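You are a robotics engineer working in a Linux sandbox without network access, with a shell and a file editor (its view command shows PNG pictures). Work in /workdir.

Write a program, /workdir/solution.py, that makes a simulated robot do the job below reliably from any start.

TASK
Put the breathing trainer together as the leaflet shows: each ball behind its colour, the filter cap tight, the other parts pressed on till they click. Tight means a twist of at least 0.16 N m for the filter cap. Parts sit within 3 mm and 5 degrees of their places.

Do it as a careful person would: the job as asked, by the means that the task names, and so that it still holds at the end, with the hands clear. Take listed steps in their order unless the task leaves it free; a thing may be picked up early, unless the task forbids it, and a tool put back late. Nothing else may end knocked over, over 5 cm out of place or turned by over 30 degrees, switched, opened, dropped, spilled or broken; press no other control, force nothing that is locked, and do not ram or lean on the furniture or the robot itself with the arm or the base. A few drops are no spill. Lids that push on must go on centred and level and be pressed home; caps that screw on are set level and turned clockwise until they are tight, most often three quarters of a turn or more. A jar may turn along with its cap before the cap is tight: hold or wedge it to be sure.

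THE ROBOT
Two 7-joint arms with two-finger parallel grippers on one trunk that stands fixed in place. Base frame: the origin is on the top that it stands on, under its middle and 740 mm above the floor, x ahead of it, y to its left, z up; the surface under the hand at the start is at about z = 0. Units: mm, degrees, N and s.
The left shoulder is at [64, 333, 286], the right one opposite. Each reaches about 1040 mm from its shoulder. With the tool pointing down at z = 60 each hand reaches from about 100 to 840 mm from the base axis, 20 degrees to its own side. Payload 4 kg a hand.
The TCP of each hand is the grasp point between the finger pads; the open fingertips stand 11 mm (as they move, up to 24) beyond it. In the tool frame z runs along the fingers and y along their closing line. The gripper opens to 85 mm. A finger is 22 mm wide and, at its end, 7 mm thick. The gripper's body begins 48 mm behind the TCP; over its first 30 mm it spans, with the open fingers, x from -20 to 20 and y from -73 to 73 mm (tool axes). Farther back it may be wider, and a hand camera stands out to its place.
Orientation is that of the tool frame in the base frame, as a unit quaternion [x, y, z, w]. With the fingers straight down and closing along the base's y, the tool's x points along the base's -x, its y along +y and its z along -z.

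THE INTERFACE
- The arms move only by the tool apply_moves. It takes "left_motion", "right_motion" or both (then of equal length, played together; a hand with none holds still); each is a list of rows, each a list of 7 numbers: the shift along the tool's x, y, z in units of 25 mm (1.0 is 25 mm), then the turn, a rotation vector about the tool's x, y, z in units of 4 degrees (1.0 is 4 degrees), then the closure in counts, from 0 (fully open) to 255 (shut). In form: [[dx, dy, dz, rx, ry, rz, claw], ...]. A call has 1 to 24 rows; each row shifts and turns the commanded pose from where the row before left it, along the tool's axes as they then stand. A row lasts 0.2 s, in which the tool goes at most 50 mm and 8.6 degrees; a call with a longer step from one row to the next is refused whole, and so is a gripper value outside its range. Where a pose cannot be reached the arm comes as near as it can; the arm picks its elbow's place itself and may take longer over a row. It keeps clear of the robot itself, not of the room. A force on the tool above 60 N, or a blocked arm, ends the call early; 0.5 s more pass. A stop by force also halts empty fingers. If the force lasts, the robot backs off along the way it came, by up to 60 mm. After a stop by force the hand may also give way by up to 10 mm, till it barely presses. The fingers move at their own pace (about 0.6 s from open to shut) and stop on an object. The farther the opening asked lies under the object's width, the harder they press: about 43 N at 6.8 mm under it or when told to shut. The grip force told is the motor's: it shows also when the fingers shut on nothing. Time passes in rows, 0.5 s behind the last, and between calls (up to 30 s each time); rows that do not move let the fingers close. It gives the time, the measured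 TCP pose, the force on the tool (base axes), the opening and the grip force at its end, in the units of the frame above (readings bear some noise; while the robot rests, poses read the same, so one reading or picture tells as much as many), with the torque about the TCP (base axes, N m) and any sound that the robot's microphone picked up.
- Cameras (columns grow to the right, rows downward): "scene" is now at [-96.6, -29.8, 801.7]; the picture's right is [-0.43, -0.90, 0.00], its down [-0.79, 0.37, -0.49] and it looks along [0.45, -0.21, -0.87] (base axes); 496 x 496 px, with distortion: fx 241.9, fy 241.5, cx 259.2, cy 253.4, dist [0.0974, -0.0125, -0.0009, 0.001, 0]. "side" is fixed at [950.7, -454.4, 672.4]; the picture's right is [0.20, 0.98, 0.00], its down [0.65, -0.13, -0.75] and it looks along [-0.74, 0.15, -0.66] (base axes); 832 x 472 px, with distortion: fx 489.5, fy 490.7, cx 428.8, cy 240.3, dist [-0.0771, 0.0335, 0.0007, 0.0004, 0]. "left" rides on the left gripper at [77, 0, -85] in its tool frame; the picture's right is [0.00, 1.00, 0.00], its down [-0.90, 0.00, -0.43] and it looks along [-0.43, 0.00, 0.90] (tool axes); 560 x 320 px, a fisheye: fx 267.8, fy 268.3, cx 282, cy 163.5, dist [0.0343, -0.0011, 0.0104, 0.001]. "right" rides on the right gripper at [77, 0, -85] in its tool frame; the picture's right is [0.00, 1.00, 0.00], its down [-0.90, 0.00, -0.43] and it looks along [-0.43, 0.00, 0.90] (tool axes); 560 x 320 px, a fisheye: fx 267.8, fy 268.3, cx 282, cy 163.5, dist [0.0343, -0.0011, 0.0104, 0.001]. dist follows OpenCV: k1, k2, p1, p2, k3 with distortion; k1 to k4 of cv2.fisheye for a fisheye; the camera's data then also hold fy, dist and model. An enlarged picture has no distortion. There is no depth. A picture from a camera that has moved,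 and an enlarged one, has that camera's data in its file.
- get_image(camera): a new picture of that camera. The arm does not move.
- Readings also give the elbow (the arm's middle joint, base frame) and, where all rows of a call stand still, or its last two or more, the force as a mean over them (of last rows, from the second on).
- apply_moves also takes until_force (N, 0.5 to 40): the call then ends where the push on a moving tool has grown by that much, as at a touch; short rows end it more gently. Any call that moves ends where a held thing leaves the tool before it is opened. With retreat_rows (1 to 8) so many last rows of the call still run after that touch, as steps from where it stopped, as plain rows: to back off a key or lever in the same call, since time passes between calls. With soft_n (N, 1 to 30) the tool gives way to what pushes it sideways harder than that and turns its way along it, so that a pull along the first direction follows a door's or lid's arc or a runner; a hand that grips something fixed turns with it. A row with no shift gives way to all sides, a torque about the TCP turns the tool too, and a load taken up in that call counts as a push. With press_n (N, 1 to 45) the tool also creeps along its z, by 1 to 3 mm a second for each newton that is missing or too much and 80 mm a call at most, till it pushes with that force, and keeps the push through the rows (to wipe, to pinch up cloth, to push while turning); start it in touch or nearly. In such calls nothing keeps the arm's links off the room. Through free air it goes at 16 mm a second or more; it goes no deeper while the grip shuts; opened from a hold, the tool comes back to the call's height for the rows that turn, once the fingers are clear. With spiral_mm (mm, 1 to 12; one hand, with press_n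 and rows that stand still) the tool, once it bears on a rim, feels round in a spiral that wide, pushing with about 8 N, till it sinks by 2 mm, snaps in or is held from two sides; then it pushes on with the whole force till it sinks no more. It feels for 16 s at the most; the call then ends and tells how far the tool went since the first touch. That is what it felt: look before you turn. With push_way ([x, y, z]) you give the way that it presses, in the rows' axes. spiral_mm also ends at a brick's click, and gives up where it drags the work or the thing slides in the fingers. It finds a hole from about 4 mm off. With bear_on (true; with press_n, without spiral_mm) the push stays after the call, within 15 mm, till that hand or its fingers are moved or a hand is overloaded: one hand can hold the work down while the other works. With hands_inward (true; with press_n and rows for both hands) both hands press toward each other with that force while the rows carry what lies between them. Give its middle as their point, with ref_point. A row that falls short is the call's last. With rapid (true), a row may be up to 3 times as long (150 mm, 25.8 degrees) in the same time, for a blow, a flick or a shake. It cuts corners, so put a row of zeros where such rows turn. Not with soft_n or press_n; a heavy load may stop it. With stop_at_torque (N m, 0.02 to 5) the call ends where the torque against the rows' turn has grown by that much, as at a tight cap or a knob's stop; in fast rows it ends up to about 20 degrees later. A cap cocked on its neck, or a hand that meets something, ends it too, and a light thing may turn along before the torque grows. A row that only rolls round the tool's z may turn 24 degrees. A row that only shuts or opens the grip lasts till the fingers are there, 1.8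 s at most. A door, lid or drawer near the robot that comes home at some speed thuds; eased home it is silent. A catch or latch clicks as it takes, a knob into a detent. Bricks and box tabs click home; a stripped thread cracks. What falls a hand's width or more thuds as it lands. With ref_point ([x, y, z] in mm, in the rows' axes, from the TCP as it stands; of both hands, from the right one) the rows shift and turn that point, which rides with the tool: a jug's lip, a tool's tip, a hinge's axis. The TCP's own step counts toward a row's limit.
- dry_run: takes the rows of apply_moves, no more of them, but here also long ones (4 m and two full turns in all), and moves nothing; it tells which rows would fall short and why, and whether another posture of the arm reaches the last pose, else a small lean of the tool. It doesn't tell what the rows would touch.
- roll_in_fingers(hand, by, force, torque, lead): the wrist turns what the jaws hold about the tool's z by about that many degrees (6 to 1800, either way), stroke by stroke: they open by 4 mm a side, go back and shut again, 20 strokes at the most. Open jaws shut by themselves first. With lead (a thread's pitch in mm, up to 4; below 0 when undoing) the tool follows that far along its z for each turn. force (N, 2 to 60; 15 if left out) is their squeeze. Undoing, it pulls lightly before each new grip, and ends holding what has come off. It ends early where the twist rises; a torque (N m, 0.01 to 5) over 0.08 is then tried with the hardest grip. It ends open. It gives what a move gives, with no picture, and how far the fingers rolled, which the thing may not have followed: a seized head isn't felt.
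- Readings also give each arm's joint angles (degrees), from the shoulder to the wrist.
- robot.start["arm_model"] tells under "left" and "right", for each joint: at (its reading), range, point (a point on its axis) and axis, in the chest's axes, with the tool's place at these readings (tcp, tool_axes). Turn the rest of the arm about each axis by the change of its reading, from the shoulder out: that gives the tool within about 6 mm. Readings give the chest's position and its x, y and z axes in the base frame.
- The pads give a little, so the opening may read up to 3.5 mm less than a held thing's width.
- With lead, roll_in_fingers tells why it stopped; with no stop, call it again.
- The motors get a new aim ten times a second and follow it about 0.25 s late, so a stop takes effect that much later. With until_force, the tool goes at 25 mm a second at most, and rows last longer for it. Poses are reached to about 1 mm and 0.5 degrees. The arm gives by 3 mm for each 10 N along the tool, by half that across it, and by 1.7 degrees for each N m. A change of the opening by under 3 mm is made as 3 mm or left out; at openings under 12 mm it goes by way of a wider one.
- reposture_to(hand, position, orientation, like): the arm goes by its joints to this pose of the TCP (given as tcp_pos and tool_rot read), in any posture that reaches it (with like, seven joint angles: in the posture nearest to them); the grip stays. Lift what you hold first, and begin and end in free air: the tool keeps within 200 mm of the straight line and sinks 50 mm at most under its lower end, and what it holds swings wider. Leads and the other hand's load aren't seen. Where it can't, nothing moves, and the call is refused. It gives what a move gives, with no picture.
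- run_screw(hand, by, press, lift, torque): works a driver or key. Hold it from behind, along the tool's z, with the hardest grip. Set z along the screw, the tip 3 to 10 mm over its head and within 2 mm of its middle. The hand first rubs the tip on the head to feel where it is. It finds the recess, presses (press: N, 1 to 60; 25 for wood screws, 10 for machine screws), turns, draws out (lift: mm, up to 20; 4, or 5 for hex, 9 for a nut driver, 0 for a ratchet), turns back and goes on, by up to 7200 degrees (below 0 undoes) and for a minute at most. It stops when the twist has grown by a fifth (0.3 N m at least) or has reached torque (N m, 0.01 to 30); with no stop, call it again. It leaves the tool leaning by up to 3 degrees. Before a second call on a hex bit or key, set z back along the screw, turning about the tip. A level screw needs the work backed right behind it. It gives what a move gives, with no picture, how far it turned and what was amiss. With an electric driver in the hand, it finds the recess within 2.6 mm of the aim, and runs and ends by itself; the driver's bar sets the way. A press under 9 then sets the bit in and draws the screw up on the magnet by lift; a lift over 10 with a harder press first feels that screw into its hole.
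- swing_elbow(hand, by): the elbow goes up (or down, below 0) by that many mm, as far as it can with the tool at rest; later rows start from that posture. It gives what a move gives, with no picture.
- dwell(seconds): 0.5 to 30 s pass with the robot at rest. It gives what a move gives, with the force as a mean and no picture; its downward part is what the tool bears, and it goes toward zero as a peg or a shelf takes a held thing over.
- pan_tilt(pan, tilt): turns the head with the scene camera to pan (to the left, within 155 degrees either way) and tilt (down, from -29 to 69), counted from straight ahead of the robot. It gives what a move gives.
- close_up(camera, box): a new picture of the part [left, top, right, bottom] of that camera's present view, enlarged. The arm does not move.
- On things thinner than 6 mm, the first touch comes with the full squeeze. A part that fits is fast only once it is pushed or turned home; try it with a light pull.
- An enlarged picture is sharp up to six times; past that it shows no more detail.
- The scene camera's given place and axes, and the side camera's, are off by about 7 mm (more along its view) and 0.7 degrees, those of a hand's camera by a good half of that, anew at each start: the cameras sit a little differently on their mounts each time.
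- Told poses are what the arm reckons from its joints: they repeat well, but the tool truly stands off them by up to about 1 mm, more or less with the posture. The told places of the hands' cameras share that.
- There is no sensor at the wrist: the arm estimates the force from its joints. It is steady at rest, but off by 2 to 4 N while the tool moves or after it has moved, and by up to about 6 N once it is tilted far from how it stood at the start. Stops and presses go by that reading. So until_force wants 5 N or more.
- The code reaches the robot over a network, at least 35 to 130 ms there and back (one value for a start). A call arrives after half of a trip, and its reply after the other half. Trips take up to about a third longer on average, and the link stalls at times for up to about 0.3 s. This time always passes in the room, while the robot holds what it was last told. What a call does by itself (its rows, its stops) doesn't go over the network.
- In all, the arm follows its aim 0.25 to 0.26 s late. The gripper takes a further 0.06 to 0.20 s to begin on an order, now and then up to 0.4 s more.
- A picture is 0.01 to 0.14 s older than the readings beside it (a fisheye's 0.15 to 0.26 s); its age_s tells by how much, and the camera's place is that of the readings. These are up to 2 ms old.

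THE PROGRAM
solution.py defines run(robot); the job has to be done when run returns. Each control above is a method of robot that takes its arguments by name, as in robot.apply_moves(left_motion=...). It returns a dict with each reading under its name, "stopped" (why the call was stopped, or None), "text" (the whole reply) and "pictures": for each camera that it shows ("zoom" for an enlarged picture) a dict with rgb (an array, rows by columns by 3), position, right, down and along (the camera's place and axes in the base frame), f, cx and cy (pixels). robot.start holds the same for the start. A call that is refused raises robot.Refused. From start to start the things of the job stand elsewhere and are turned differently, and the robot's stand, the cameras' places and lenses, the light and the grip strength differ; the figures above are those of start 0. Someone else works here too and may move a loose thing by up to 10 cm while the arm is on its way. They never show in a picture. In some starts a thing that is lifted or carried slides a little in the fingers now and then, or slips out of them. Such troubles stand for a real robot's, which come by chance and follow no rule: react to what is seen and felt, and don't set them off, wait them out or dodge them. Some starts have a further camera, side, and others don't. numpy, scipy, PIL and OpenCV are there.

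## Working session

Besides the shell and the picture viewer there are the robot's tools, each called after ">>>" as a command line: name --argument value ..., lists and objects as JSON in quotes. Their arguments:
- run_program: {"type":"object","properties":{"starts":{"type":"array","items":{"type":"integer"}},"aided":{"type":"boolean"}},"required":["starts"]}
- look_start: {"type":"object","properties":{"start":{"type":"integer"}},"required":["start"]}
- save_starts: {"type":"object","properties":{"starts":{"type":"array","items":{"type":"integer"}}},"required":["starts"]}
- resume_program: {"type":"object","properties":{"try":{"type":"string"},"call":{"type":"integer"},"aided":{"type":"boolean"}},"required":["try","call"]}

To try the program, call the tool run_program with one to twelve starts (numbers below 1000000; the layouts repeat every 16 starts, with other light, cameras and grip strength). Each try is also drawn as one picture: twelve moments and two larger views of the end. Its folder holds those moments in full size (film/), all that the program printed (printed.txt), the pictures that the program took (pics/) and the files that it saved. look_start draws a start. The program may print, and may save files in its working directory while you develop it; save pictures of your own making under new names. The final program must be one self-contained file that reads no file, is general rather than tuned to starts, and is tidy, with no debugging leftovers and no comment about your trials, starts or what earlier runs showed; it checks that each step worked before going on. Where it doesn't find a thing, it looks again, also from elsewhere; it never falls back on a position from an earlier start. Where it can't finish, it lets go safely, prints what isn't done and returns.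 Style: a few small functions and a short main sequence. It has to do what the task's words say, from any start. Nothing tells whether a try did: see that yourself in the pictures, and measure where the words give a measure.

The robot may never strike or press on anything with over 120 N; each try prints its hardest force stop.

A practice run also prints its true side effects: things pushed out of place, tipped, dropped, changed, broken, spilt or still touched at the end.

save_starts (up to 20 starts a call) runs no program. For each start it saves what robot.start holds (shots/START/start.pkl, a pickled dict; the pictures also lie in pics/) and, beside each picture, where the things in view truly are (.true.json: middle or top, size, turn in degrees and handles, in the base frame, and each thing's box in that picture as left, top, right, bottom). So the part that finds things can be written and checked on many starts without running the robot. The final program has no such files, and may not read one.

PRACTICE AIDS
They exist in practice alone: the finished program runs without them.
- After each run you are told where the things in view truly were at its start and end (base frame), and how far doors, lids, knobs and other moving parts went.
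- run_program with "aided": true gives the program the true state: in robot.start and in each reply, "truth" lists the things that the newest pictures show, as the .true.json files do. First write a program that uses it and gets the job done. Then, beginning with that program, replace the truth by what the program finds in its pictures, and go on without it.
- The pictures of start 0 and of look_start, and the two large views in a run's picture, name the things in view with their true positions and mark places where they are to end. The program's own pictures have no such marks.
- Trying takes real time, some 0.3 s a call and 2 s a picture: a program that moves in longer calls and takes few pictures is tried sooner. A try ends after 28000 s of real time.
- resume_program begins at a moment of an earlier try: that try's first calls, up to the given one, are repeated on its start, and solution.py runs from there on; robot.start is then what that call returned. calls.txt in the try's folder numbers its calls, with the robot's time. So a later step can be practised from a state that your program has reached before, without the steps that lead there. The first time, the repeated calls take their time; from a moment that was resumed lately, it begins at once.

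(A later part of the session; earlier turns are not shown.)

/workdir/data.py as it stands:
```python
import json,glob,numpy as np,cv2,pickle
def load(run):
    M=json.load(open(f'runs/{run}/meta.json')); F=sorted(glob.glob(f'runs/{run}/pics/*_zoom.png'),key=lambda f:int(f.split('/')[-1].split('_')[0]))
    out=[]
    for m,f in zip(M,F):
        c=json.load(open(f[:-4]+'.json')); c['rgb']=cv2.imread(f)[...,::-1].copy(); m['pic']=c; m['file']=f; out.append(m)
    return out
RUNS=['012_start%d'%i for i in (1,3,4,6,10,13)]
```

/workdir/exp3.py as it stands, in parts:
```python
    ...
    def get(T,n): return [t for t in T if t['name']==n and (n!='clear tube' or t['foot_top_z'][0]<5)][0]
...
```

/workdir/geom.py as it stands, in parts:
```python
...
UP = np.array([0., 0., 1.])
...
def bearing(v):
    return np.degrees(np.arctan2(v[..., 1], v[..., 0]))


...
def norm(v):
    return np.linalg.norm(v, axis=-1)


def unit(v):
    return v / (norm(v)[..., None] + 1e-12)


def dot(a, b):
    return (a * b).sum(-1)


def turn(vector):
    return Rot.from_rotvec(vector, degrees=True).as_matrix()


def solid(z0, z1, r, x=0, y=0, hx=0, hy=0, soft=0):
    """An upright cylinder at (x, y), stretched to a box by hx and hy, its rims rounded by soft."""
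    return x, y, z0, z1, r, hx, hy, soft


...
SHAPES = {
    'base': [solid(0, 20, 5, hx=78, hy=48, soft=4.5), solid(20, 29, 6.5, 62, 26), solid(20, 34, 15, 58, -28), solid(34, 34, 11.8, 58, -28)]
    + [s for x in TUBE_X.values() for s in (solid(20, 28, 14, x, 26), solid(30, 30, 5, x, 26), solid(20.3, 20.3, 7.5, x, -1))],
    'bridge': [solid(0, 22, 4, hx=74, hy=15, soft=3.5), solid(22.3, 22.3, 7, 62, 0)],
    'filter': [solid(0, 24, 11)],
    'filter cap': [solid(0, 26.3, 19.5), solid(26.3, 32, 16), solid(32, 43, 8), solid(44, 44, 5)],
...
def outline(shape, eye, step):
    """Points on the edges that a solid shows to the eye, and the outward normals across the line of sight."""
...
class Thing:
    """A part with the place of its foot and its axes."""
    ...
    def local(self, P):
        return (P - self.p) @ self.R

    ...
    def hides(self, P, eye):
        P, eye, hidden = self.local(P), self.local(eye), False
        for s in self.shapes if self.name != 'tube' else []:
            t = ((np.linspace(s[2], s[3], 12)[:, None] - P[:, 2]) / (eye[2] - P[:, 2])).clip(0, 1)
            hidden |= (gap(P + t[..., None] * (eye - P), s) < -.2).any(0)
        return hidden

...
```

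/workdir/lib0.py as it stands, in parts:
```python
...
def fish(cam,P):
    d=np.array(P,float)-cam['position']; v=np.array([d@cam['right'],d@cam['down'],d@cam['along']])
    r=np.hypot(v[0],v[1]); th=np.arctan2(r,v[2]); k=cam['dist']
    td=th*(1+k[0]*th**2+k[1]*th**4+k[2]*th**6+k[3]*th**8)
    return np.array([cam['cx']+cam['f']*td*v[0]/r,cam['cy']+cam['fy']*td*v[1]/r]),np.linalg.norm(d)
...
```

View /tmp/m.png

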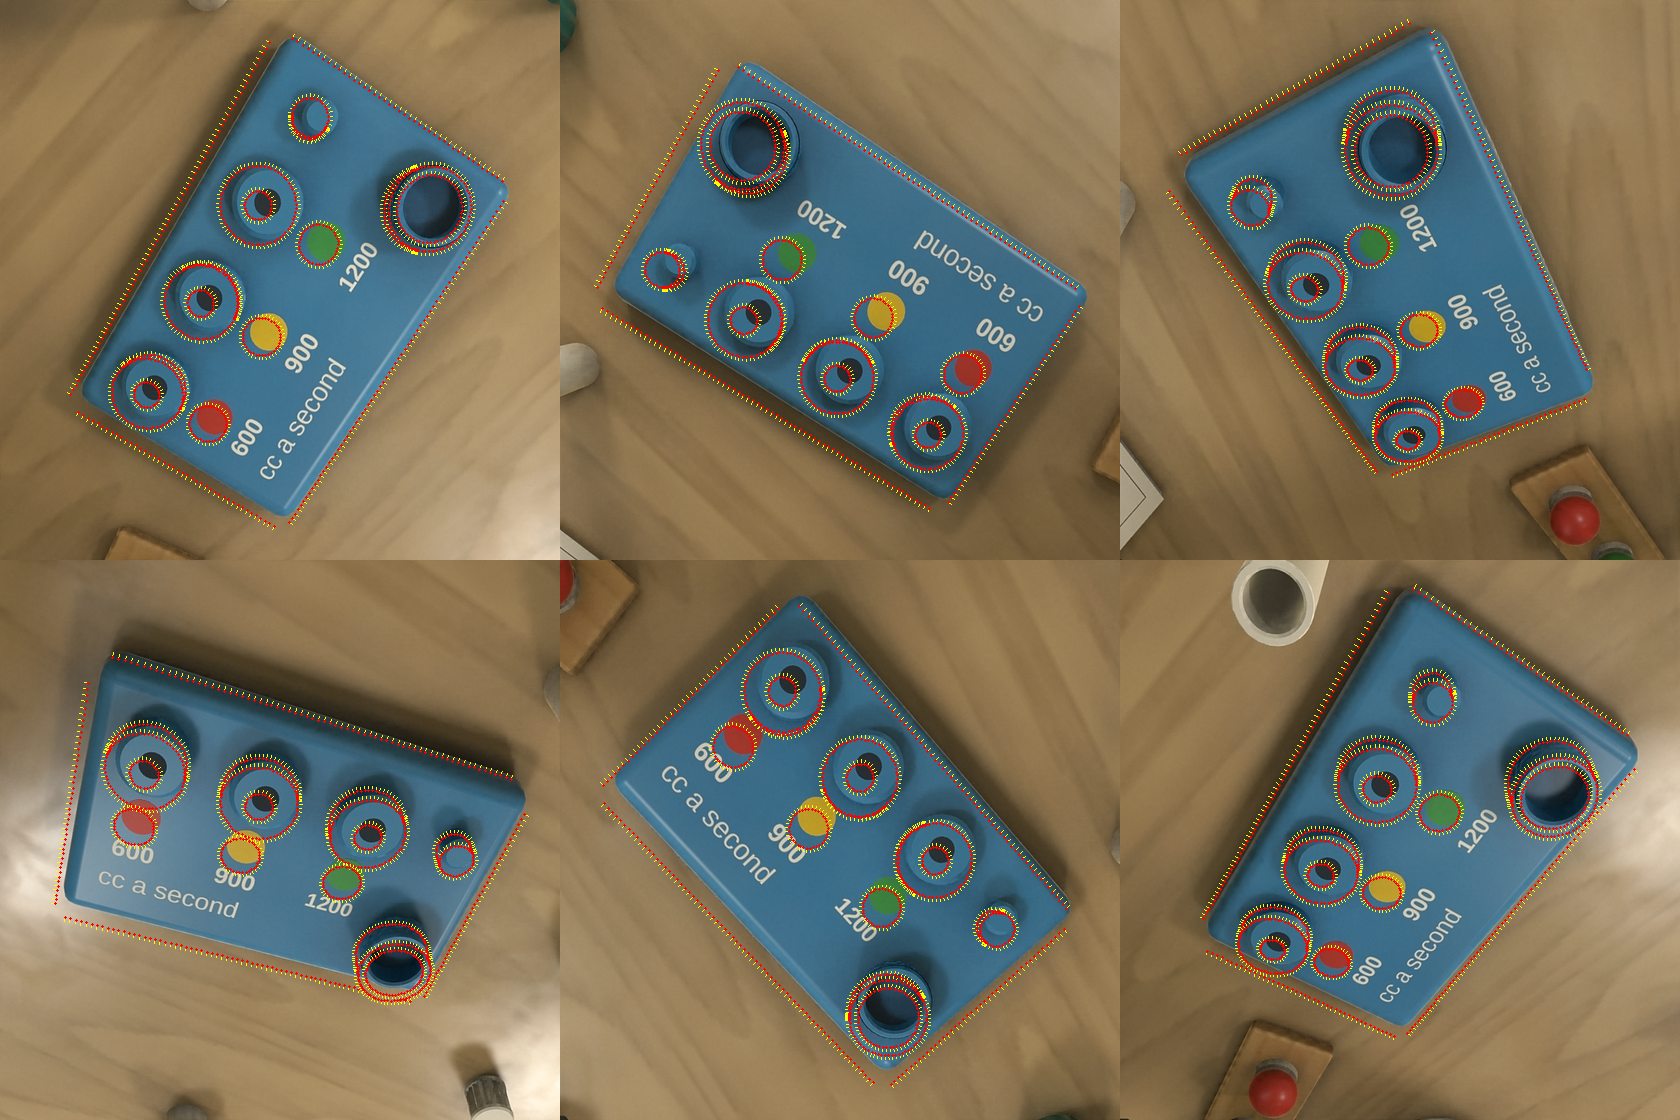

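```bash
cd /workdir && cat > see.py <<'E'
from geom import *


class View:
    """A picture as log brightness, blueness and greenness, with its camera."""

    def __init__(self, picture, tool=np.eye(3), mount=np.zeros(6)):
        self.tool, self.f, self.centre = tool, picture['f'], np.array([picture['cx'], picture['cy']])
        self.eye, self.axes = np.array(picture['position']), np.array([picture[k] for k in ('right', 'down', 'along')])
        self.remount(mount)
        log = np.log(np.asarray(picture['rgb'], np.float32) + 10)
        self.colours = cv2.GaussianBlur(log @ np.float32([[.17, -1, -.5], [.17, 0, 1], [.17, 1, -.5]]), (0, 0), .8)

    def remount(self, by):
        self.eye = self.eye + self.tool @ by[:3]
        self.axes = self.axes @ turn(self.tool @ by[3:]).T

    def project(self, P):
        q = (P - self.eye) @ self.axes.T
        return q[..., :2] / q[..., 2:].clip(1) * self.f + self.centre

    def shows(self, P, margin=3):
        uv = self.project(P)
        return ((uv > margin) & (uv < np.array(self.colours.shape[1::-1]) - margin)).all(-1)

    def sample(self, P):
        uv = self.project(P).astype(np.float32).reshape(-1, P.shape[-2], 2)
        return cv2.remap(self.colours, uv, None, cv2.INTER_LINEAR, borderMode=cv2.BORDER_REPLICATE).reshape(P.shape)

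    def edges(self, things, others=(), step=1.5):
        P, N = (np.concatenate(e) for e in zip(*(thing.edges(self.eye, step) for thing in things)))
        shown = self.shows(P)
        for thing in [*things, *others]:
            shown &= ~thing.hides(P, self.eye)
        return P[shown], N[shown]

    def across(self, P, N, reach):
        """Offsets in mm across the edges, and how strongly the picture changes at each."""
        pixel = norm(P.mean(0) - self.eye) / self.f
        offsets = np.arange(-reach, reach, pixel / 2)
        change = gaussian_filter1d(self.sample(P[:, None] + N[:, None] * offsets[:, None]), max(2, .3 / pixel), 1, 1)
        strength = norm(gaussian_filter1d(change, .8, 0)) * 10
        return offsets, (strength - .7 * gaussian_filter1d(strength, 8, 1)).clip(0)


def lever(P, N, centre):
    """How far edges move across themselves for a shift (mm) and a turn (degrees) about the centre."""
    return np.hstack([N, np.radians(np.cross(P - centre, N))])


def peaks(offsets, strength, near, width):
    """The offset of the edge that lies nearest to the expected one, and its weight."""
    i = (strength * np.exp(-((offsets - near[:, None]) / width) ** 2 / 2)).argmax(1)[:, None]
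    i = (i + np.arange(-3, 4)).clip(0, len(offsets) - 1)
    w = np.take_along_axis(strength, i, 1) ** 4 + 1e-12
    found = dot(w, offsets[i]) / w.sum(1)
    return found, np.tanh(w.max(1) ** .25 / .06) / (1 + ((found - near) / width * 2) ** 2)


def solve(J, found, weight, spread):
    return np.linalg.solve(J.T @ (J * weight[:, None]) + np.diag(1 / spread ** 2), J.T @ (found * weight))


def align(view, things, others, free, reach):
    """Moves things as one onto their edges, by the motions in the rows of free; the first three are searched widely.
    Returns the share of edges found."""
    centre, total = things[0].p, np.zeros(len(free))
    for wide in (True, False):
        P, N = view.edges(things, others)
        if len(P) < 20:
            return 0
        offsets, strength = view.across(P, N, 1.5 * reach * wide + 3)
        J, amount = lever(P, N, centre) @ free.T, np.zeros(len(free))
        if wide:
            size = np.abs(J[:, :3]).max(0)
            tries = np.stack(np.meshgrid(*[np.arange(-n, n + 1) * .8 / s for s in size for n in [int(min(reach, 3 * s) / .8)]]), -1).reshape(-1, len(size))
            hits = np.tanh(gaussian_filter1d(strength, .4 / np.ptp(offsets[:2]), 1) / .06)[::2]
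            at = ((tries @ J[::2, :3].T - offsets[0]) / np.ptp(offsets[:2])).round().astype(int).clip(0, len(offsets) - 1)
            amount[:3] = tries[hits[np.arange(len(hits)), at].mean(1).argmax()]
        for width in (1, .8, .6, .6, .6):
            found, weight = peaks(offsets, strength, J @ amount, width)
            amount = solve(J, found + J @ total, weight, np.ones(len(free))) - total
        total += amount
        centre = displace(things, amount @ free, centre)
    return weight.mean()


def displace(things, by, centre):
    for thing in things:
        thing.p, thing.R = centre + by[:3] + turn(by[3:]) @ (thing.p - centre), turn(by[3:]) @ thing.R
    return centre + by[:3]


ON_TABLE = np.eye(6)[[0, 1, 5]]


def calibrate(views, base):
    """How the hand's camera sits off its told place, from views of the base from several sides."""
    mount, seen = np.zeros(6), [Thing('base', base.p, bearing(base.R[:, 0])) for _ in views]
    for view, copy in zip(views, seen):
        align(view, [copy], [], ON_TABLE * 5, 10)
    for _ in range(4):
        rows = []
        for view, copy in zip(views, seen):
            P, N = view.edges([copy])
            found, weight = peaks(*view.across(P, N, 3), np.zeros(len(P)), 1)
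            found += dot(P - base.at(copy.local(P)), N)
            J = -lever(P, N, view.eye) @ np.kron(np.eye(2), view.tool)
            rows.append((np.hstack([J, lever(P, N, base.p) @ ON_TABLE.T]), found, weight))
        J, found, weight = map(np.concatenate, zip(*rows))
        by = solve(J, found, weight, np.array([3, 3, 3, .3, .3, .3, 9, 9, 9]))
        mount += by[:6]
        displace([base], by[6:] @ ON_TABLE, base.p)
        seen = [base] * len(views)
        for view in views:
            view.remount(by[:6])
    return mount
E
cat >> data.py <<'E'
NAME={'trainer base':'base','top bridge':'bridge','air filter':'filter','clear tube':'tube','air pipe':'pipe','ribbed connector':'connector'}
from geom import *
def things(T):
    out=[]
    for t in T:
        n=NAME.get(t['name'],t['name'])
        if n not in SHAPES: continue
        z=t['foot_top_z'][0]
        if 'ball' in n and z<15: z=9.4
        if n=='bridge' and z>50: z=t['foot_top_z'][1]-22
        out.append(Thing(n,[*t['centre'][:2],z],t['yaw']))
    return out
def draw(im,view,P,col=(0,255,255)):
    for u in view.project(P): cv2.circle(im,tuple(np.round(u*8).astype(int)),6,col,-1,cv2.LINE_AA,3)
def sheet(ims,cols,size=None,name='/tmp/m.png'):
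    if size: ims=[cv2.resize(i,(size,size),interpolation=cv2.INTER_AREA) for i in ims]
    ims=ims+[ims[0]*0]*(-len(ims)%cols)
    cv2.imwrite(name,np.vstack([np.hstack(ims[i:i+cols]) for i in range(0,len(ims),cols)]))
E
cat > /tmp/t2.py <<'E'
import sys,time; sys.path.insert(0,'/workdir')
from see import *; from data import *
np.set_printoptions(precision=2,suppress=True,linewidth=200)
M={}
for run in RUNS:
    D=load(run); V=[View(d['pic'],np.array(d['R'])) for d in D if d['tag']=='cal']
    b=[t for t in things(D[1]['truth']) if t.name=='base'][0]; p0=b.p.copy(); y0=bearing(b.R[:,0]); t=time.time()
    m=calibrate(V,b); M[run]=m
    print(run,m,'base',b.p-p0,round(bearing(b.R[:,0])-y0,2),round(time.time()-t,1))
    for v in V:
        c=Thing('base',b.p,bearing(b.R[:,0])); q=align(v,[c],[],np.eye(6)[[0,1,5,2]]*5,4); print('    ',c.p-b.p,round(bearing(c.R[:,0])-bearing(b.R[:,0]),2),round(q,2))
    for idx in ([0,2,3],[1,2,3,4],[1,4,5],[2,3,5]):
        V=[View(d['pic'],np.array(d['R'])) for d in D if d['tag']=='cal']; print('   sub',idx,calibrate([V[i] for i in idx],Thing('base',p0,y0))-m)
pickle.dump(M,open('/tmp/mounts.pkl','wb'))
E
python /tmp/t2.py
```

```text
012_start1 [ 0.57 -5.62 -6.85  0.1  -0.36 -1.83] base [-1.17  1.08  0.  ] 1.34 1.1
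     [-0.31 -0.38 -1.74] -0.26 0.59
     [-0.6  -0.68 -1.46] -0.27 0.55
     [-0.19  1.15 -1.38] -0.1 0.5
     [-0.55 -0.95 -1.11] 0.04 0.51
     [ 0.01  0.45 -1.47] -0.28 0.57
     [-0.27  0.27 -0.79] -0.25 0.51
   sub [0, 2, 3] [-3.02  4.86 -1.28  0.44  0.67  1.23]
   sub [1, 2, 3, 4] [ 1.05  1.04 -0.08  0.37 -0.18 -0.65]
   sub [1, 4, 5] [-1.75  1.39 -0.42 -0.43  0.25  2.67]
   sub [2, 3, 5] [-3.77  2.8  -0.58 -0.11  0.75  1.7 ]
012_start3 [ 1.77  3.18 -1.88  0.55 -0.56  0.24] base [-0.32  0.12  0.  ] -0.14 1.0
     [-0.08  0.19 -0.48] -0.07 0.55
     [ 0.03 -0.27 -0.27] -0.08 0.57
     [-0.06  0.08 -0.43] 0.14 0.41
     [-0.14 -0.45 -0.52] -0.02 0.52
     [ 0.1   0.09 -0.43] -0.06 0.57
     [-0.16 -0.1  -0.03] -0.07 0.52
   sub [0, 2, 3] [ 0.02  2.37 -0.02  0.49  0.02 -0.33]
   sub [1, 2, 3, 4] [ 2.15  0.25  0.7   0.31 -0.39 -0.91]
   sub [1, 4, 5] [-1.33 -1.34 -0.51 -0.41  0.23  0.66]
   sub [2, 3, 5] [-1.13 -1.25  0.13 -0.15  0.21 -0.32]
012_start4 [ 2.35  5.46 -4.02 -0.07 -0.32 -0.21] base [-0.41 -0.68  0.  ] 0.34 1.1
     [ 0.05  0.16 -0.46] -0.08 0.59
     [ 0.08 -0.03 -0.92] -0.11 0.56
     [-0.22  0.4  -0.45] 0.02 0.53
     [ 0.49 -0.45  0.23] -0.06 0.5
     [-0.44  0.41 -1.32] -0.1 0.57
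     [ 0.27 -0.09  0.56] -0.08 0.54
   sub [0, 2, 3] [ 1.57 -1.11  0.63 -0.27 -0.25  0.36]
   sub [1, 2, 3, 4] [ 1.86 -1.11  0.37 -0.35 -0.34  0.55]
   sub [1, 4, 5] [-2.49  0.12 -1.11  0.29  0.45 -1.05]
   sub [2, 3, 5] [ 0.2   0.2   0.53  0.04 -0.    0.15]
012_start6 [ 5.67 -1.51  2.43 -0.01 -0.23  0.33] base [0.79 0.52 0.  ] -0.07 1.1
     [-0.06  0.03 -0.1 ] -0.04 0.59
     [-0.04  0.06  0.23] -0.04 0.59
     [-0.24  0.03 -0.48] 0.09 0.53
     [ 0.12 -0.2  -0.32] -0.03 0.55
     [-0.09 -0.11 -0.14] -0.07 0.6
     [ 0.    0.11 -0.13] 0.09 0.5
   sub [0, 2, 3] [-0.54 -0.76 -0.41 -0.12  0.12 -0.03]
   sub [1, 2, 3, 4] [-0.78  0.12 -0.33  0.    0.15  0.08]
   sub [1, 4, 5] [ 0.56  0.4   0.28  0.11 -0.11 -0.16]
   sub [2, 3, 5] [ 0.41 -1.84 -0.14 -0.2  -0.07 -0.4 ]
012_start10 [ 1.17 -2.54 -6.99 -0.03 -0.28  0.37] base [-0.33  0.66  0.  ] -0.04 1.1
     [-0.08  0.13 -0.71] -0.06 0.59
     [-0.18 -0.32 -0.62] -0.12 0.6
     [-0.02  0.23 -0.39] 0.07 0.54
     [ 0.29 -0.48 -1.35] -0.05 0.55
     [-0.09 -0.02 -0.81] -0.11 0.6
     [-0.59  0.03 -0.55] 0.06 0.5
   sub [0, 2, 3] [-3.6  -0.69 -1.46 -0.05  0.69 -0.24]
   sub [1, 2, 3, 4] [-2.    0.14 -0.74  0.04  0.35  0.01]
   sub [1, 4, 5] [ 3.77  1.19  1.11  0.2  -0.68 -0.02]
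   sub [2, 3, 5] [-1.39 -1.05 -0.33 -0.12  0.28 -0.22]
012_start13 [ 0.55  0.41  1.39 -0.05 -0.09  0.04] base [0.84 0.47 0.  ] -0.47 1.1
     [ 0.01 -0.07 -0.1 ] 0.02 0.57
     [-0.14  0.08  0.06] -0.06 0.57
     [ 0.08  0.01 -0.3 ] 0.04 0.53
     [-0.15  0.04 -0.14] -0.08 0.53
     [ 0.06 -0.08 -0.21] -0.04 0.56
     [-0.08 -0.06  0.15] 0.04 0.52
   sub [0, 2, 3] [-1.33  0.16 -0.67  0.12  0.24 -0.37]
   sub [1, 2, 3, 4] [-1.42  0.17 -0.53  0.16  0.26 -0.47]
   sub [1, 4, 5] [ 1.85 -0.14  0.57 -0.15 -0.32  0.48]
   sub [2, 3, 5] [ 0.77 -0.88  0.22 -0.13 -0.16 -0.19]
```

```bash
cd /workdir && python - <<'E'
s=open('see.py').read()
a=s.index('def calibrate')
s=s[:a]+'''def calibrate(views, base):
    """How the hand's camera sits off its told place, from views of the base from several sides."""
    mount = np.zeros(6)
    for reach in (12, 3, 2):
        rows = []
        for view in views:
            seen = Thing('base', base.p, bearing(base.R[:, 0]))
            align(view, [seen], [], np.eye(6)[[0, 1, 5, 2]] * 5, reach)
            P, N = view.edges([seen])
            found, weight = peaks(*view.across(P, N, 3), np.zeros(len(P)), .6)
            J = -lever(P, N, view.eye) @ np.kron(np.eye(2), view.tool)
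            rows.append((np.hstack([J, lever(P, N, base.p) @ ON_TABLE.T]), found + dot(P - base.at(seen.local(P)), N), weight))
        J, found, weight = map(np.concatenate, zip(*rows))
        by = solve(J, found, weight, np.array([3, 3, 3, .3, .3, .3, 9, 9, 9]))
        mount += by[:6]
        displace([base], by[6:] @ ON_TABLE, base.p)
        for view in views:
            view.remount(by[:6])
    return mount
'''
open('see.py','w').write(s)
E
python /tmp/t2.py | grep -v '^     '
cat > /tmp/t3.py <<'E'
import sys,time; sys.path.insert(0,'/workdir')
from see import *; from data import *
np.set_printoptions(precision=2,suppress=True,linewidth=200)
M=pickle.load(open('/tmp/mounts.pkl','rb'))
acc={}; ims=[]
for run in RUNS:
    D=load(run)
    for d in D:
        if d['tag']!='cal': continue
        v=View(d['pic'],np.array(d['R']),M[run]); b=[t for t in things(d['truth']) if t.name=='base'][0]
        align(v,[b],[],np.eye(6)[[0,1,5,2]]*5,4)
        for k,s in enumerate(b.shapes):
            P,N=outline(s,b.local(v.eye),1.); Pw,Nw=b.at(P),N@b.R.T; ok=~b.hides(Pw,v.eye)&v.shows(Pw)
            if ok.sum()<5: continue
            P,N,Pw,Nw=P[ok],N[ok],Pw[ok],Nw[ok]
            f,w=peaks(*v.across(Pw,Nw,4),np.zeros(len(P)),1.2); h=unit(N*[1,1,0]); top=P[:,2]>(s[2]+s[3])/2-.01
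            rad=dot(N,unit((P-[s[0],s[1],0])*[1,1,0])) if not s[5] else dot(N,h)
            acc.setdefault(k,[]).append((np.c_[N[:,:2],N[:,2]*top,N[:,2]*~top,rad],f,w))
        if run==RUNS[0]:
            im=d['pic']['rgb'][...,::-1].copy(); draw(im,v,v.edges([b])[0]); ims.append(im)
for k,r in acc.items():
    J,f,w=map(np.concatenate,zip(*r)); x=solve(J,f,w,np.ones(5)); print(SHAPES['base'][k],'dx dy dtop dbot dr',x,'w',w.mean().round(2),'rms',np.sqrt(np.average((f-J@x)**2,weights=w)).round(2))
sheet(ims,3)
E
python /tmp/t3.py
```

```text
012_start1 [ 1.97 -2.67 -8.05  0.4  -0.56 -0.99] base [-1.36  1.05  0.  ] 0.33 2.0
   sub [0, 2, 3] [-1.35  4.51 -0.67  0.35  0.35  1.47]
   sub [1, 2, 3, 4] [ 1.15  0.44  0.16  0.14 -0.2  -0.21]
   sub [1, 4, 5] [-3.65 -0.05 -0.72 -0.39  0.57  1.47]
   sub [2, 3, 5] [-1.22 -1.82 -0.07 -0.6   0.28  0.72]
012_start3 [ 2.19  3.43 -2.17  0.53 -0.63  0.46] base [-0.35  0.05  0.  ] -0.39 1.7
   sub [0, 2, 3] [ 1.07  1.1   0.1   0.28 -0.17 -0.37]
   sub [1, 2, 3, 4] [ 1.93  0.25  0.57  0.18 -0.35 -0.46]
   sub [1, 4, 5] [-2.58 -1.22 -0.62 -0.28  0.45  0.26]
   sub [2, 3, 5] [-1.09 -2.33 -0.07 -0.28  0.22 -0.51]
012_start4 [ 1.75  5.26 -4.76 -0.03 -0.19 -0.48] base [-0.42 -0.61  0.  ] 0.54 1.7
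   sub [0, 2, 3] [ 1.14 -0.4   0.49 -0.1  -0.16  0.23]
   sub [1, 2, 3, 4] [ 1.13 -1.06  0.04 -0.3  -0.2   0.43]
   sub [1, 4, 5] [-2.48  0.05 -1.09  0.18  0.44 -0.74]
   sub [2, 3, 5] [ 0.25  1.17  0.51  0.14 -0.01  0.43]
012_start6 [ 5.64 -1.25  2.27  0.07 -0.22  0.24] base [0.76 0.52 0.  ] 0.01 1.7
   sub [0, 2, 3] [-0.32 -0.66 -0.36 -0.08  0.07 -0.09]
   sub [1, 2, 3, 4] [-0.57  0.03 -0.29  0.03  0.11 -0.05]
   sub [1, 4, 5] [-0.46  0.33  0.03  0.04  0.08  0.02]
   sub [2, 3, 5] [ 0.25 -1.81 -0.08 -0.22 -0.05 -0.31]
012_start10 [ 2.72 -2.2  -7.26  0.1  -0.55  0.11] base [-0.38  0.7   0.  ] 0.16 1.8
   sub [0, 2, 3] [-2.81 -0.81 -1.02 -0.03  0.53 -0.38]
   sub [1, 2, 3, 4] [-1.77  0.43 -0.7   0.16  0.3  -0.25]
   sub [1, 4, 5] [ 0.96  1.07  0.22 -0.08 -0.16  0.93]
   sub [2, 3, 5] [-0.13 -1.13 -0.06 -0.19  0.04  0.02]
012_start13 [ 0.41  0.32  1.29 -0.02 -0.06 -0.16] base [0.81 0.45 0.  ] -0.29 1.7
   sub [0, 2, 3] [-0.9   0.09 -0.46  0.03  0.16 -0.08]
   sub [1, 2, 3, 4] [-1.32  0.18 -0.48  0.1   0.24 -0.26]
   sub [1, 4, 5] [ 0.92  0.05  0.25 -0.1  -0.15  0.45]
   sub [2, 3, 5] [ 1.01 -0.64  0.39 -0.12 -0.21 -0.07]
(0, 0, 0, 20, 5, 78, 48, 4.5) dx dy dtop dbot dr [-0.04 -0.06 -0.6   0.46  0.03] w 0.88 rms 0.17
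(62, 26, 20, 29, 6.5, 0, 0, 0) dx dy dtop dbot dr [ 0.42  0.01 -0.4   0.4   0.09] w 0.65 rms 0.33
(58, -28, 20, 34, 15, 0, 0, 0) dx dy dtop dbot dr [ 0.16  0.17  0.19 -0.12 -0.19] w 0.54 rms 0.49
(58, -28, 34, 34, 11.8, 0, 0, 0) dx dy dtop dbot dr [ 0.41  0.19 -0.74  0.   -0.17] w 0.58 rms 0.38
(-58, 26, 20, 28, 14, 0, 0, 0) dx dy dtop dbot dr [-0.34  0.16 -0.19  0.12 -0.31] w 0.54 rms 0.38
(-58, 26, 30, 30, 5, 0, 0, 0) dx dy dtop dbot dr [-0.58  0.23  0.28  0.   -0.21] w 0.64 rms 0.15
(-58, -1, 20.3, 20.3, 7.5, 0, 0, 0) dx dy dtop dbot dr [-0.61 -0.02  0.1   0.    0.04] w 0.69 rms 0.11
(-16, 26, 20, 28, 14, 0, 0, 0) dx dy dtop dbot dr [-0.1   0.13  0.1   0.15 -0.32] w 0.65 rms 0.25
(-16, 26, 30, 30, 5, 0, 0, 0) dx dy dtop dbot dr [-0.15  0.18  0.34  0.   -0.2 ] w 0.83 rms 0.12
(-16, -1, 20.3, 20.3, 7.5, 0, 0, 0) dx dy dtop dbot dr [-0.2  -0.06  0.09  0.    0.02] w 0.93 rms 0.08
(26, 26, 20, 28, 14, 0, 0, 0) dx dy dtop dbot dr [ 0.17  0.03  0.08  0.28 -0.24] w 0.69 rms 0.26
(26, 26, 30, 30, 5, 0, 0, 0) dx dy dtop dbot dr [ 0.26  0.13  0.33  0.   -0.19] w 0.82 rms 0.12
(26, -1, 20.3, 20.3, 7.5, 0, 0, 0) dx dy dtop dbot dr [ 0.21 -0.12  0.06  0.   -0.07] w 0.9 rms 0.08
```

View /tmp/m.png

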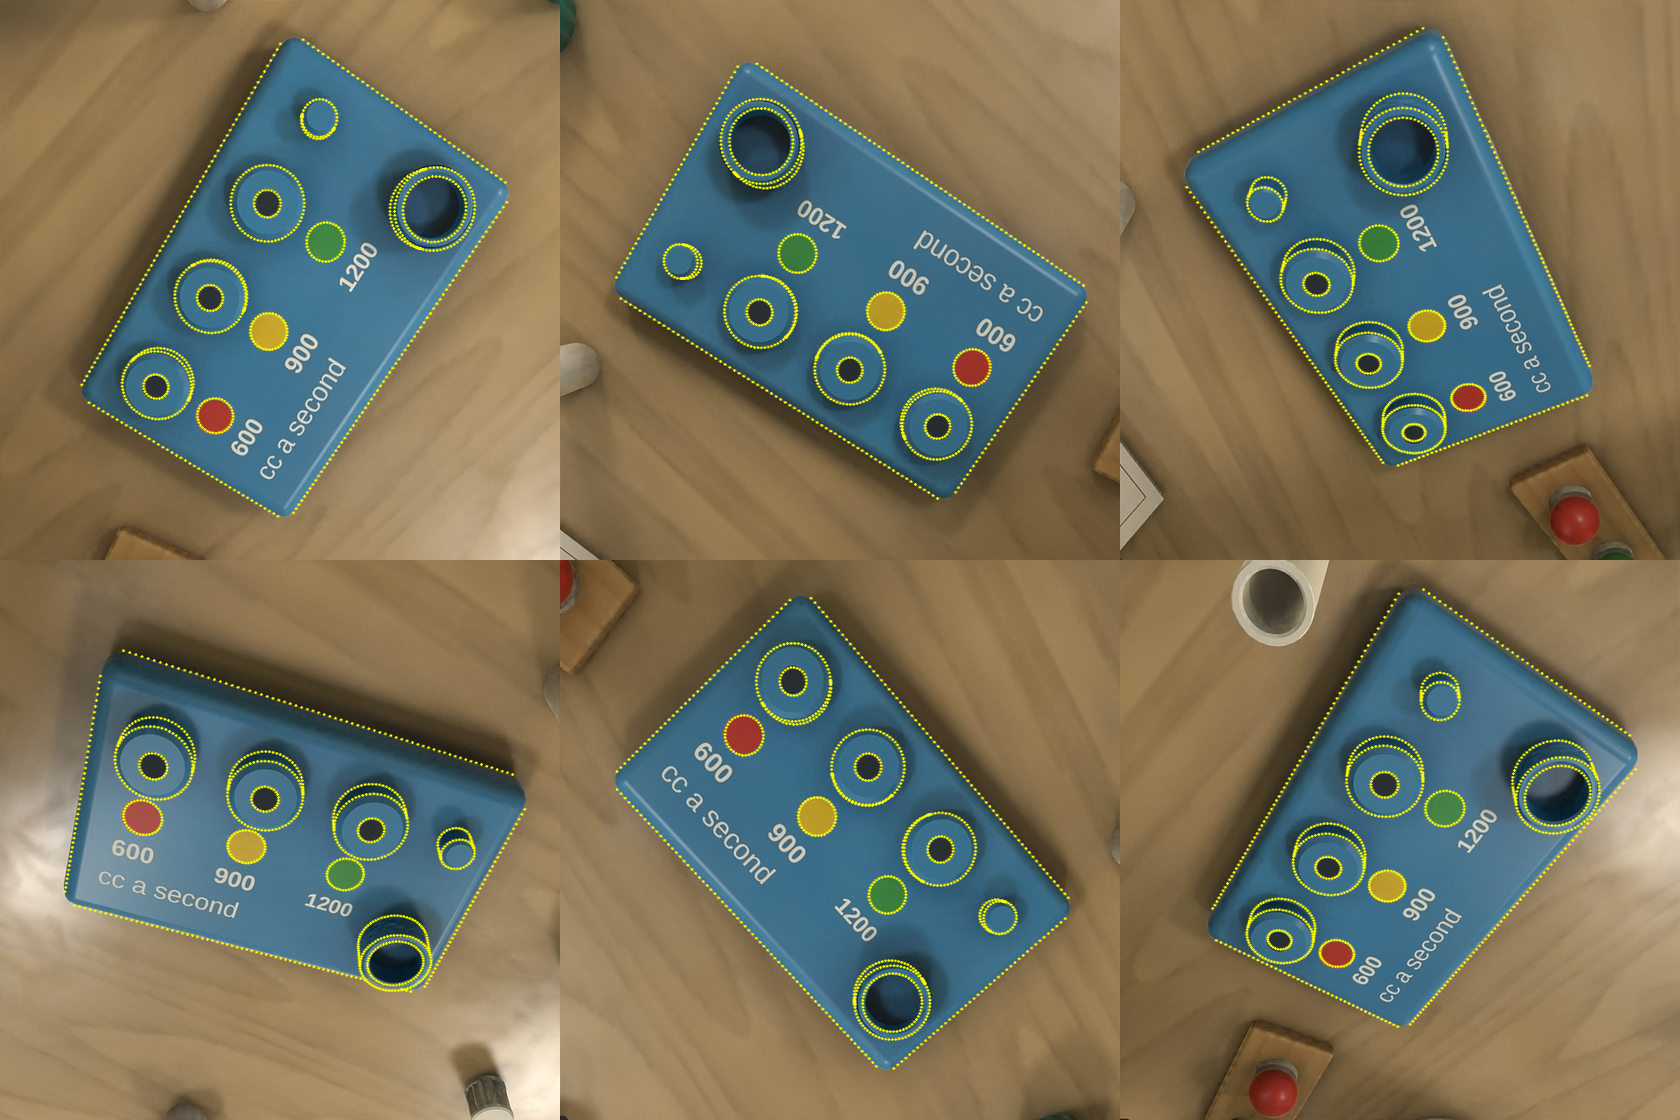

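```bash
cd /workdir && cat > /tmp/t3.py <<'E'
import sys,time; sys.path.insert(0,'/workdir')
from see import *; from data import *
np.set_printoptions(precision=2,suppress=True,linewidth=200)
M=pickle.load(open('/tmp/mounts.pkl','rb'))
acc={}; ims=[]
full=list(SHAPES['base'])
for run in RUNS:
    D=load(run)
    for d in D:
        if d['tag'] not in('cal',): continue
        v=View(d['pic'],np.array(d['R']),M[run]); b=[t for t in things(d['truth']) if t.name=='base'][0]
        align(v,[b],[],np.eye(6)[[0,1,5,2]]*5,4); b.shapes=[s for s in full if s[2]==s[3] and s[0]<50]
        align(v,[b],[],np.eye(6)[[0,1,5,2]]*50,1);align(v,[b],[],np.eye(6)[[0,1,5,2]]*50,1); b.shapes=full; print(b.p[2].round(1),end=' ')
        for k,s in enumerate(b.shapes):
            P,N=outline(s,b.local(v.eye),1.); Pw,Nw=b.at(P),N@b.R.T; ok=~b.hides(Pw,v.eye)&v.shows(Pw)
            if ok.sum()<5: continue
            P,N,Pw,Nw=P[ok],N[ok],Pw[ok],Nw[ok]
            f,w=peaks(*v.across(Pw,Nw,4),np.zeros(len(P)),1.2); h=unit(N*[1,1,0]); top=P[:,2]>(s[2]+s[3])/2-.01
            rad=dot(N,unit((P-[s[0],s[1],0])*[1,1,0])) if not s[5] else dot(N,h)
            J=np.c_[N[:,:2],N[:,2]*top,N[:,2]*~top,rad]
            if s[5]: J=np.c_[N[:,:2],np.abs(N[:,0]),np.abs(N[:,1]),(1-norm(N[:,:2])-np.abs(N[:,2]))*top,(1-norm(N[:,:2])-np.abs(N[:,2]))*~top]
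            acc.setdefault(k,[]).append((J,f,w))
print()
for k,r in acc.items():
    J,f,w=map(np.concatenate,zip(*r)); x=solve(J,f,w,np.ones(J.shape[1])); print(SHAPES['base'][k],'dx dy dtop dbot dr',x,'w',w.mean().round(2),'rms',np.sqrt(np.average((f-J@x)**2,weights=w)).round(2))
E
python /tmp/t3.py
```

```text
3.1 3.0 2.9 2.3 3.1 3.8 2.7 2.7 2.5 2.5 2.7 3.0 2.4 2.6 2.8 2.9 2.1 2.9 3.0 3.5 3.0 3.3 3.0 2.5 3.0 3.0 3.9 2.4 2.7 2.9 2.9 2.9 2.4 2.7 2.7 2.7 
(0, 0, 0, 20, 5, 78, 48, 4.5) dx dy dtop dbot dr [ 0.03 -0.03 -0.32 -0.33  1.7   1.32] w 0.46 rms 0.14
(62, 26, 20, 29, 6.5, 0, 0, 0) dx dy dtop dbot dr [ 0.1  -0.03 -0.41  0.12  0.04] w 0.8 rms 0.25
(58, -28, 20, 34, 15, 0, 0, 0) dx dy dtop dbot dr [ 0.05  0.31  0.29 -0.42 -0.22] w 0.53 rms 0.49
(58, -28, 34, 34, 11.8, 0, 0, 0) dx dy dtop dbot dr [ 0.13  0.35 -0.38  0.   -0.14] w 0.55 rms 0.45
(-58, 26, 20, 28, 14, 0, 0, 0) dx dy dtop dbot dr [ 0.04  0.02  0.05  0.21 -0.42] w 0.53 rms 0.34
(-58, 26, 30, 30, 5, 0, 0, 0) dx dy dtop dbot dr [-0.06  0.02  0.18  0.   -0.23] w 0.86 rms 0.09
(-58, -1, 20.3, 20.3, 7.5, 0, 0, 0) dx dy dtop dbot dr [-0.06 -0.   -0.01  0.   -0.01] w 0.99 rms 0.04
(-16, 26, 20, 28, 14, 0, 0, 0) dx dy dtop dbot dr [ 0.04 -0.01 -0.03  0.16 -0.42] w 0.58 rms 0.25
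(-16, 26, 30, 30, 5, 0, 0, 0) dx dy dtop dbot dr [ 0.02  0.02  0.15  0.   -0.24] w 0.86 rms 0.08
(-16, -1, 20.3, 20.3, 7.5, 0, 0, 0) dx dy dtop dbot dr [ 0.01 -0.   -0.05  0.   -0.04] w 0.99 rms 0.03
(26, 26, 20, 28, 14, 0, 0, 0) dx dy dtop dbot dr [ 0.02 -0.06 -0.05  0.27 -0.34] w 0.62 rms 0.27
(26, 26, 30, 30, 5, 0, 0, 0) dx dy dtop dbot dr [ 0.09  0.02  0.13  0.   -0.22] w 0.86 rms 0.09
(26, -1, 20.3, 20.3, 7.5, 0, 0, 0) dx dy dtop dbot dr [ 0.07 -0.01 -0.07  0.   -0.13] w 0.95 rms 0.04
```

```bash
cd /workdir && python - <<'E'
s=open('geom.py').read()
s=s.replace("[solid(0, 20, 5, hx=78, hy=48, soft=4.5), solid(20, 29, 6.5, 62, 26), solid(20, 34, 15, 58, -28), solid(34, 34, 11.8, 58, -28)]","[solid(0, 20, 6, hx=76.7, hy=46.7, soft=6), solid(20, 28.6, 6.5, 62, 26), solid(20, 34, 14.8, 58, -28), solid(34, 34, 11.7, 58, -28)]")
s=s.replace("solid(20, 28, 14, x, 26), solid(30, 30, 5, x, 26)","solid(20, 28, 13.6, x, 26), solid(30.2, 30.2, 4.8, x, 26)")
open('geom.py','w').write(s)
E
cat > /tmp/t2.py <<'E'
import sys,time; sys.path.insert(0,'/workdir')
from see import *; from data import *
import see
np.set_printoptions(precision=2,suppress=True,linewidth=200)
M={}
for run in RUNS:
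    D=load(run)
    for label,sel in (('cal',lambda d:d['tag']=='cal'),('all',lambda d:d['tag'] in('cal','after air filter','seat air filter'))):
        V=[View(d['pic'],np.array(d['R'])) for d in D if sel(d)]
        b=[t for t in things(D[1]['truth']) if t.name=='base'][0]; p0=b.p.copy(); y0=bearing(b.R[:,0]); t=time.time()
        m=calibrate(V,b); M[run]=m
        print(run,label,m,'base',b.p-p0,round(bearing(b.R[:,0])-y0,2),round(time.time()-t,1))
    rows=[]
    for v in V:
        c=Thing('base',b.p,bearing(b.R[:,0])); q=align(v,[c],[],np.eye(6)[[0,1,5,2]]*5,4); print('    ',c.p-b.p,round(bearing(c.R[:,0])-bearing(b.R[:,0]),2),round(q,2))
        P,N=v.edges([c]); f,w=peaks(*v.across(P,N,3),np.zeros(len(P)),.6)
        J=-lever(P,N,v.eye)@np.kron(np.eye(2),v.tool)
        rows.append((np.hstack([J,lever(P,N,b.p)[:,[0,1,5,2]],dot(N,P-b.p)[:,None]/100]),f+dot(P-b.at(c.local(P)),N),w))
    J,f,w=map(np.concatenate,zip(*rows)); print('  free z, scale%',solve(J,f,w,np.ones(11)*9))
pickle.dump(M,open('/tmp/mounts.pkl','wb'))
E
python /tmp/t2.py
```

```text
012_start1 cal [ 0.61 -5.19 -5.81  0.02 -0.43 -1.21] base [-1.38  1.05  0.  ] 0.48 1.7
012_start1 all [ 0.9  -4.01 -4.85  0.09 -0.52 -0.75] base [-1.39  1.07  0.  ] 0.0 2.1
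     [-0.24 -0.35 -0.88] -0.01 0.78
     [-0.35 -0.55 -0.81] -0.03 0.74
     [ 0.17  0.88 -0.48] 0.02 0.72
     [-0.28 -0.86 -0.85] 0.07 0.77
     [ 0.26  0.33 -0.76] 0.02 0.75
     [ 0.09  0.3  -0.29] 0.03 0.71
     [ 0.5  -0.24  0.97] -0.07 0.61
     [ 0.18 -0.1   0.5 ] -0.14 0.62
  free z, scale% [-1.16 -1.62  0.36 -0.2   0.12 -0.31  0.07 -0.02  0.29  1.13 -0.68]
012_start3 cal [ 0.94  2.68  0.23  0.49 -0.53  0.17] base [-0.4   0.05  0.  ] -0.15 1.7
012_start3 all [ 1.02  3.32  0.52  0.56 -0.56  0.35] base [-0.41  0.05  0.  ] -0.34 2.2
     [-0.07  0.24 -0.41] 0.02 0.73
     [ 0.08 -0.16 -0.13] 0.02 0.73
     [-0.01  0.03 -0.15] 0.07 0.61
     [-0.06 -0.24 -0.27] -0.02 0.71
     [ 0.17  0.13 -0.25] 0.03 0.72
     [-0.13 -0.08  0.12] -0.0 0.71
     [0.07 0.19 0.44] -0.02 0.54
     [ 0.15 -0.27 -0.04] -0.12 0.51
  free z, scale% [-0.45 -0.54  0.12 -0.07  0.06 -0.1   0.02  0.    0.09  0.36 -0.24]
012_start4 cal [ 0.19  4.63 -2.64 -0.1  -0.02 -0.63] base [-0.42 -0.56  0.  ] 0.67 1.7
012_start4 all [ 0.26  5.61 -2.75 -0.03 -0.04 -0.25] base [-0.43 -0.56  0.  ] 0.29 2.1
     [0.1  0.06 0.1 ] 0.01 0.78
     [ 0.17 -0.09 -0.17] -0.02 0.74
     [-0.04  0.02  0.21] 0.01 0.78
     [ 0.41 -0.3   0.41] 0.04 0.67
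     [-0.33  0.34 -0.47] 0.06 0.74
     [ 0.34 -0.19  0.81] -0.04 0.77
     [0.75 0.07 0.18] -0.05 0.72
     [-0.73 -0.07  0.08] -0.01 0.7
  free z, scale% [-0.72  0.03 -1.77  0.01  0.17 -0.03  0.06 -0.    0.04  0.75  0.27]
012_start6 cal [ 3.95 -1.85  4.58  0.04 -0.05 -0.03] base [0.7  0.53 0.  ] 0.24 1.7
012_start6 all [ 3.31 -1.29  4.25 -0.1   0.08  0.77] base [0.69 0.51 0.  ] -0.59 2.1
     [-0.    0.06  0.01] -0.0 0.78
     [ 0.01 -0.02  0.24] 0.02 0.78
     [ 0.08 -0.12  0.21] 0.04 0.74
     [ 0.08 -0.15 -0.06] 0.04 0.71
     [-0.04  0.03 -0.05] 0.0 0.75
     [0.15 0.12 0.04] -0.01 0.7
     [1.39 0.29 0.44] 0.12 0.58
     [-1.28 -0.4  -0.01] -0.37 0.68
  free z, scale% [-0.02  0.74 -1.49  0.11  0.07  0.09  0.01  0.01 -0.07  0.01  0.48]
012_start10 cal [ 1.31 -2.6  -4.93  0.   -0.42  0.2 ] base [-0.45  0.68  0.  ] 0.03 1.7
012_start10 all [ 0.88 -2.87 -4.95 -0.02 -0.34  0.1 ] base [-0.45  0.68  0.  ] 0.12 2.1
     [-0.04  0.1  -0.09] 0.02 0.79
     [-0.12 -0.27 -0.2 ] -0.02 0.77
     [ 0.18 -0.16  0.48] 0.04 0.74
     [ 0.24 -0.26 -0.5 ] 0.01 0.75
     [ 0.06 -0.09 -0.36] -0.03 0.77
     [-0.23  0.14 -0.  ] 0.02 0.75
     [ 0.39 -0.02  0.44] -0.07 0.66
     [-0.2  -0.02 -0.14] 0.03 0.68
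  free z, scale% [-0.1  -0.24  0.19 -0.03 -0.   -0.05  0.01 -0.    0.04  0.28 -0.16]
012_start13 cal [-0.17 -0.74  3.83 -0.15 -0.08 -0.4 ] base [0.75 0.45 0.  ] -0.12 1.8
012_start13 all [-0.59 -0.2   3.88 -0.18 -0.01  0.07] base [0.75 0.44 0.  ] -0.6 2.3
     [ 0.04 -0.1  -0.22] 0.02 0.77
     [-0.13  0.09 -0.12] 0.03 0.76
     [ 0.07  0.06 -0.34] 0.03 0.74
     [-0.12 -0.04 -0.04] -0.03 0.74
     [ 0.13 -0.02 -0.37] 0.02 0.78
     [-0.15  0.07 -0.15] -0.04 0.75
     [ 0.49 -0.02  0.28] -0.04 0.68
     [-0.23 -0.15  0.2 ] -0.08 0.71
  free z, scale% [-0.03 -0.3   0.48 -0.04 -0.01 -0.05 -0.   -0.01  0.05 -0.08 -0.15]
```

```bash
cd /workdir && cat > /tmp/t4.py <<'E'
import sys,time; sys.path.insert(0,'/workdir')
from see import *; from data import *
np.set_printoptions(precision=2,suppress=True,linewidth=200)
M=pickle.load(open('/tmp/mounts.pkl','rb'))
acc={}; ims=[]; res={}
for run in RUNS:
    D=load(run)
    for d in D:
        if not d['tag'].startswith('hover'): continue
        n=d['tag'][6:]; n=NAME.get(n,n)
        v=View(d['pic'],np.array(d['R']),M[run]); T=things(d['truth']); b=min([t for t in T if t.name==n],key=lambda t:norm(t.p[:2]-d['p'][:2])); p0=b.p.copy()
        if norm(p0[:2]-d['p'][:2])>25: continue
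        b.p+=[3,-4,0]
        q=align(v,[b],[],(ON_TABLE if n=='bridge' else ON_TABLE[:2])*5,8); e=b.p-p0
        import copy
        c=copy.deepcopy(b); align(v,[c],[],np.eye(6)[:3]*50,1); align(v,[c],[],np.eye(6)[:3]*50,1)
        res.setdefault(n,[]).append([*e[:2],q,c.p[2]-p0[2]])
        for k,s in enumerate(b.shapes):
            P,N=outline(s,b.local(v.eye),.7); Pw,Nw=b.at(P),N@b.R.T; ok=~b.hides(Pw,v.eye)&v.shows(Pw)
            if ok.sum()<5: continue
            P,N,Pw,Nw=P[ok],N[ok],Pw[ok],Nw[ok]
            f,w=peaks(*v.across(Pw,Nw,4),np.zeros(len(P)),1.2); h=unit(N*[1,1,0]); top=P[:,2]>(s[2]+s[3])/2-.01
            rad=dot(N,unit((P-[s[0],s[1],0])*[1,1,0])) if not s[5] else dot(N,h)
            J=np.c_[N[:,2]*top,N[:,2]*~top,rad]
            if s[5]: J=np.c_[np.abs(N[:,0]),np.abs(N[:,1]),(1-norm(N[:,:2])-np.abs(N[:,2]))*top,(1-norm(N[:,:2])-np.abs(N[:,2]))*~top]
            if n=='bridge' and k: J=np.c_[N[:,:2],rad]
            acc.setdefault((n,k),[]).append((J,f,w))
        if run==RUNS[1]:
            im=d['pic']['rgb'][...,::-1].copy(); draw(im,v,v.edges([b])[0]); u=v.project(b.at(UP*b.shapes[0][3]/2)); k=90 if n not in('tube','pipe','bridge') else 240
            ims.append(cv2.getRectSubPix(im,(2*k,2*k),tuple(u)))
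for n,r in res.items(): r=np.array(r); print(n,len(r),'err max',np.abs(r[:,:2]).max(0),'q',r[:,2].min().round(2),r[:,2].mean().round(2),'free z',r[:,3].mean().round(1),r[:,3].std().round(1))
for (n,k),r in acc.items():
    J,f,w=map(np.concatenate,zip(*r)); x=solve(J,f,w,np.ones(J.shape[1])); print(n,SHAPES[n][k],'dtop dbot dr',x,'w',w.mean().round(2),'rms',np.sqrt(np.average((f-J@x)**2,weights=w)).round(2))
sheet(ims,5,380)
E
python /tmp/t4.py
```

```text
Traceback (most recent call last):
  File "/tmp/t4.py", line 14, in <module>
    q=align(v,[b],[],(ON_TABLE if n=='bridge' else ON_TABLE[:2])*5,8); e=b.p-p0
  File "/workdir/see.py", line 69, in align
    P, N = view.edges(things, others)
           ~~~~~~~~~~^^^^^^^^^^^^^^^^
  File "/workdir/see.py", line 34, in edges
    shown &= ~thing.hides(P, self.eye)
numpy._core._exceptions._UFuncOutputCastingError: Cannot cast ufunc 'bitwise_and' output from dtype('int64') to dtype('bool') with casting rule 'same_kind'
```

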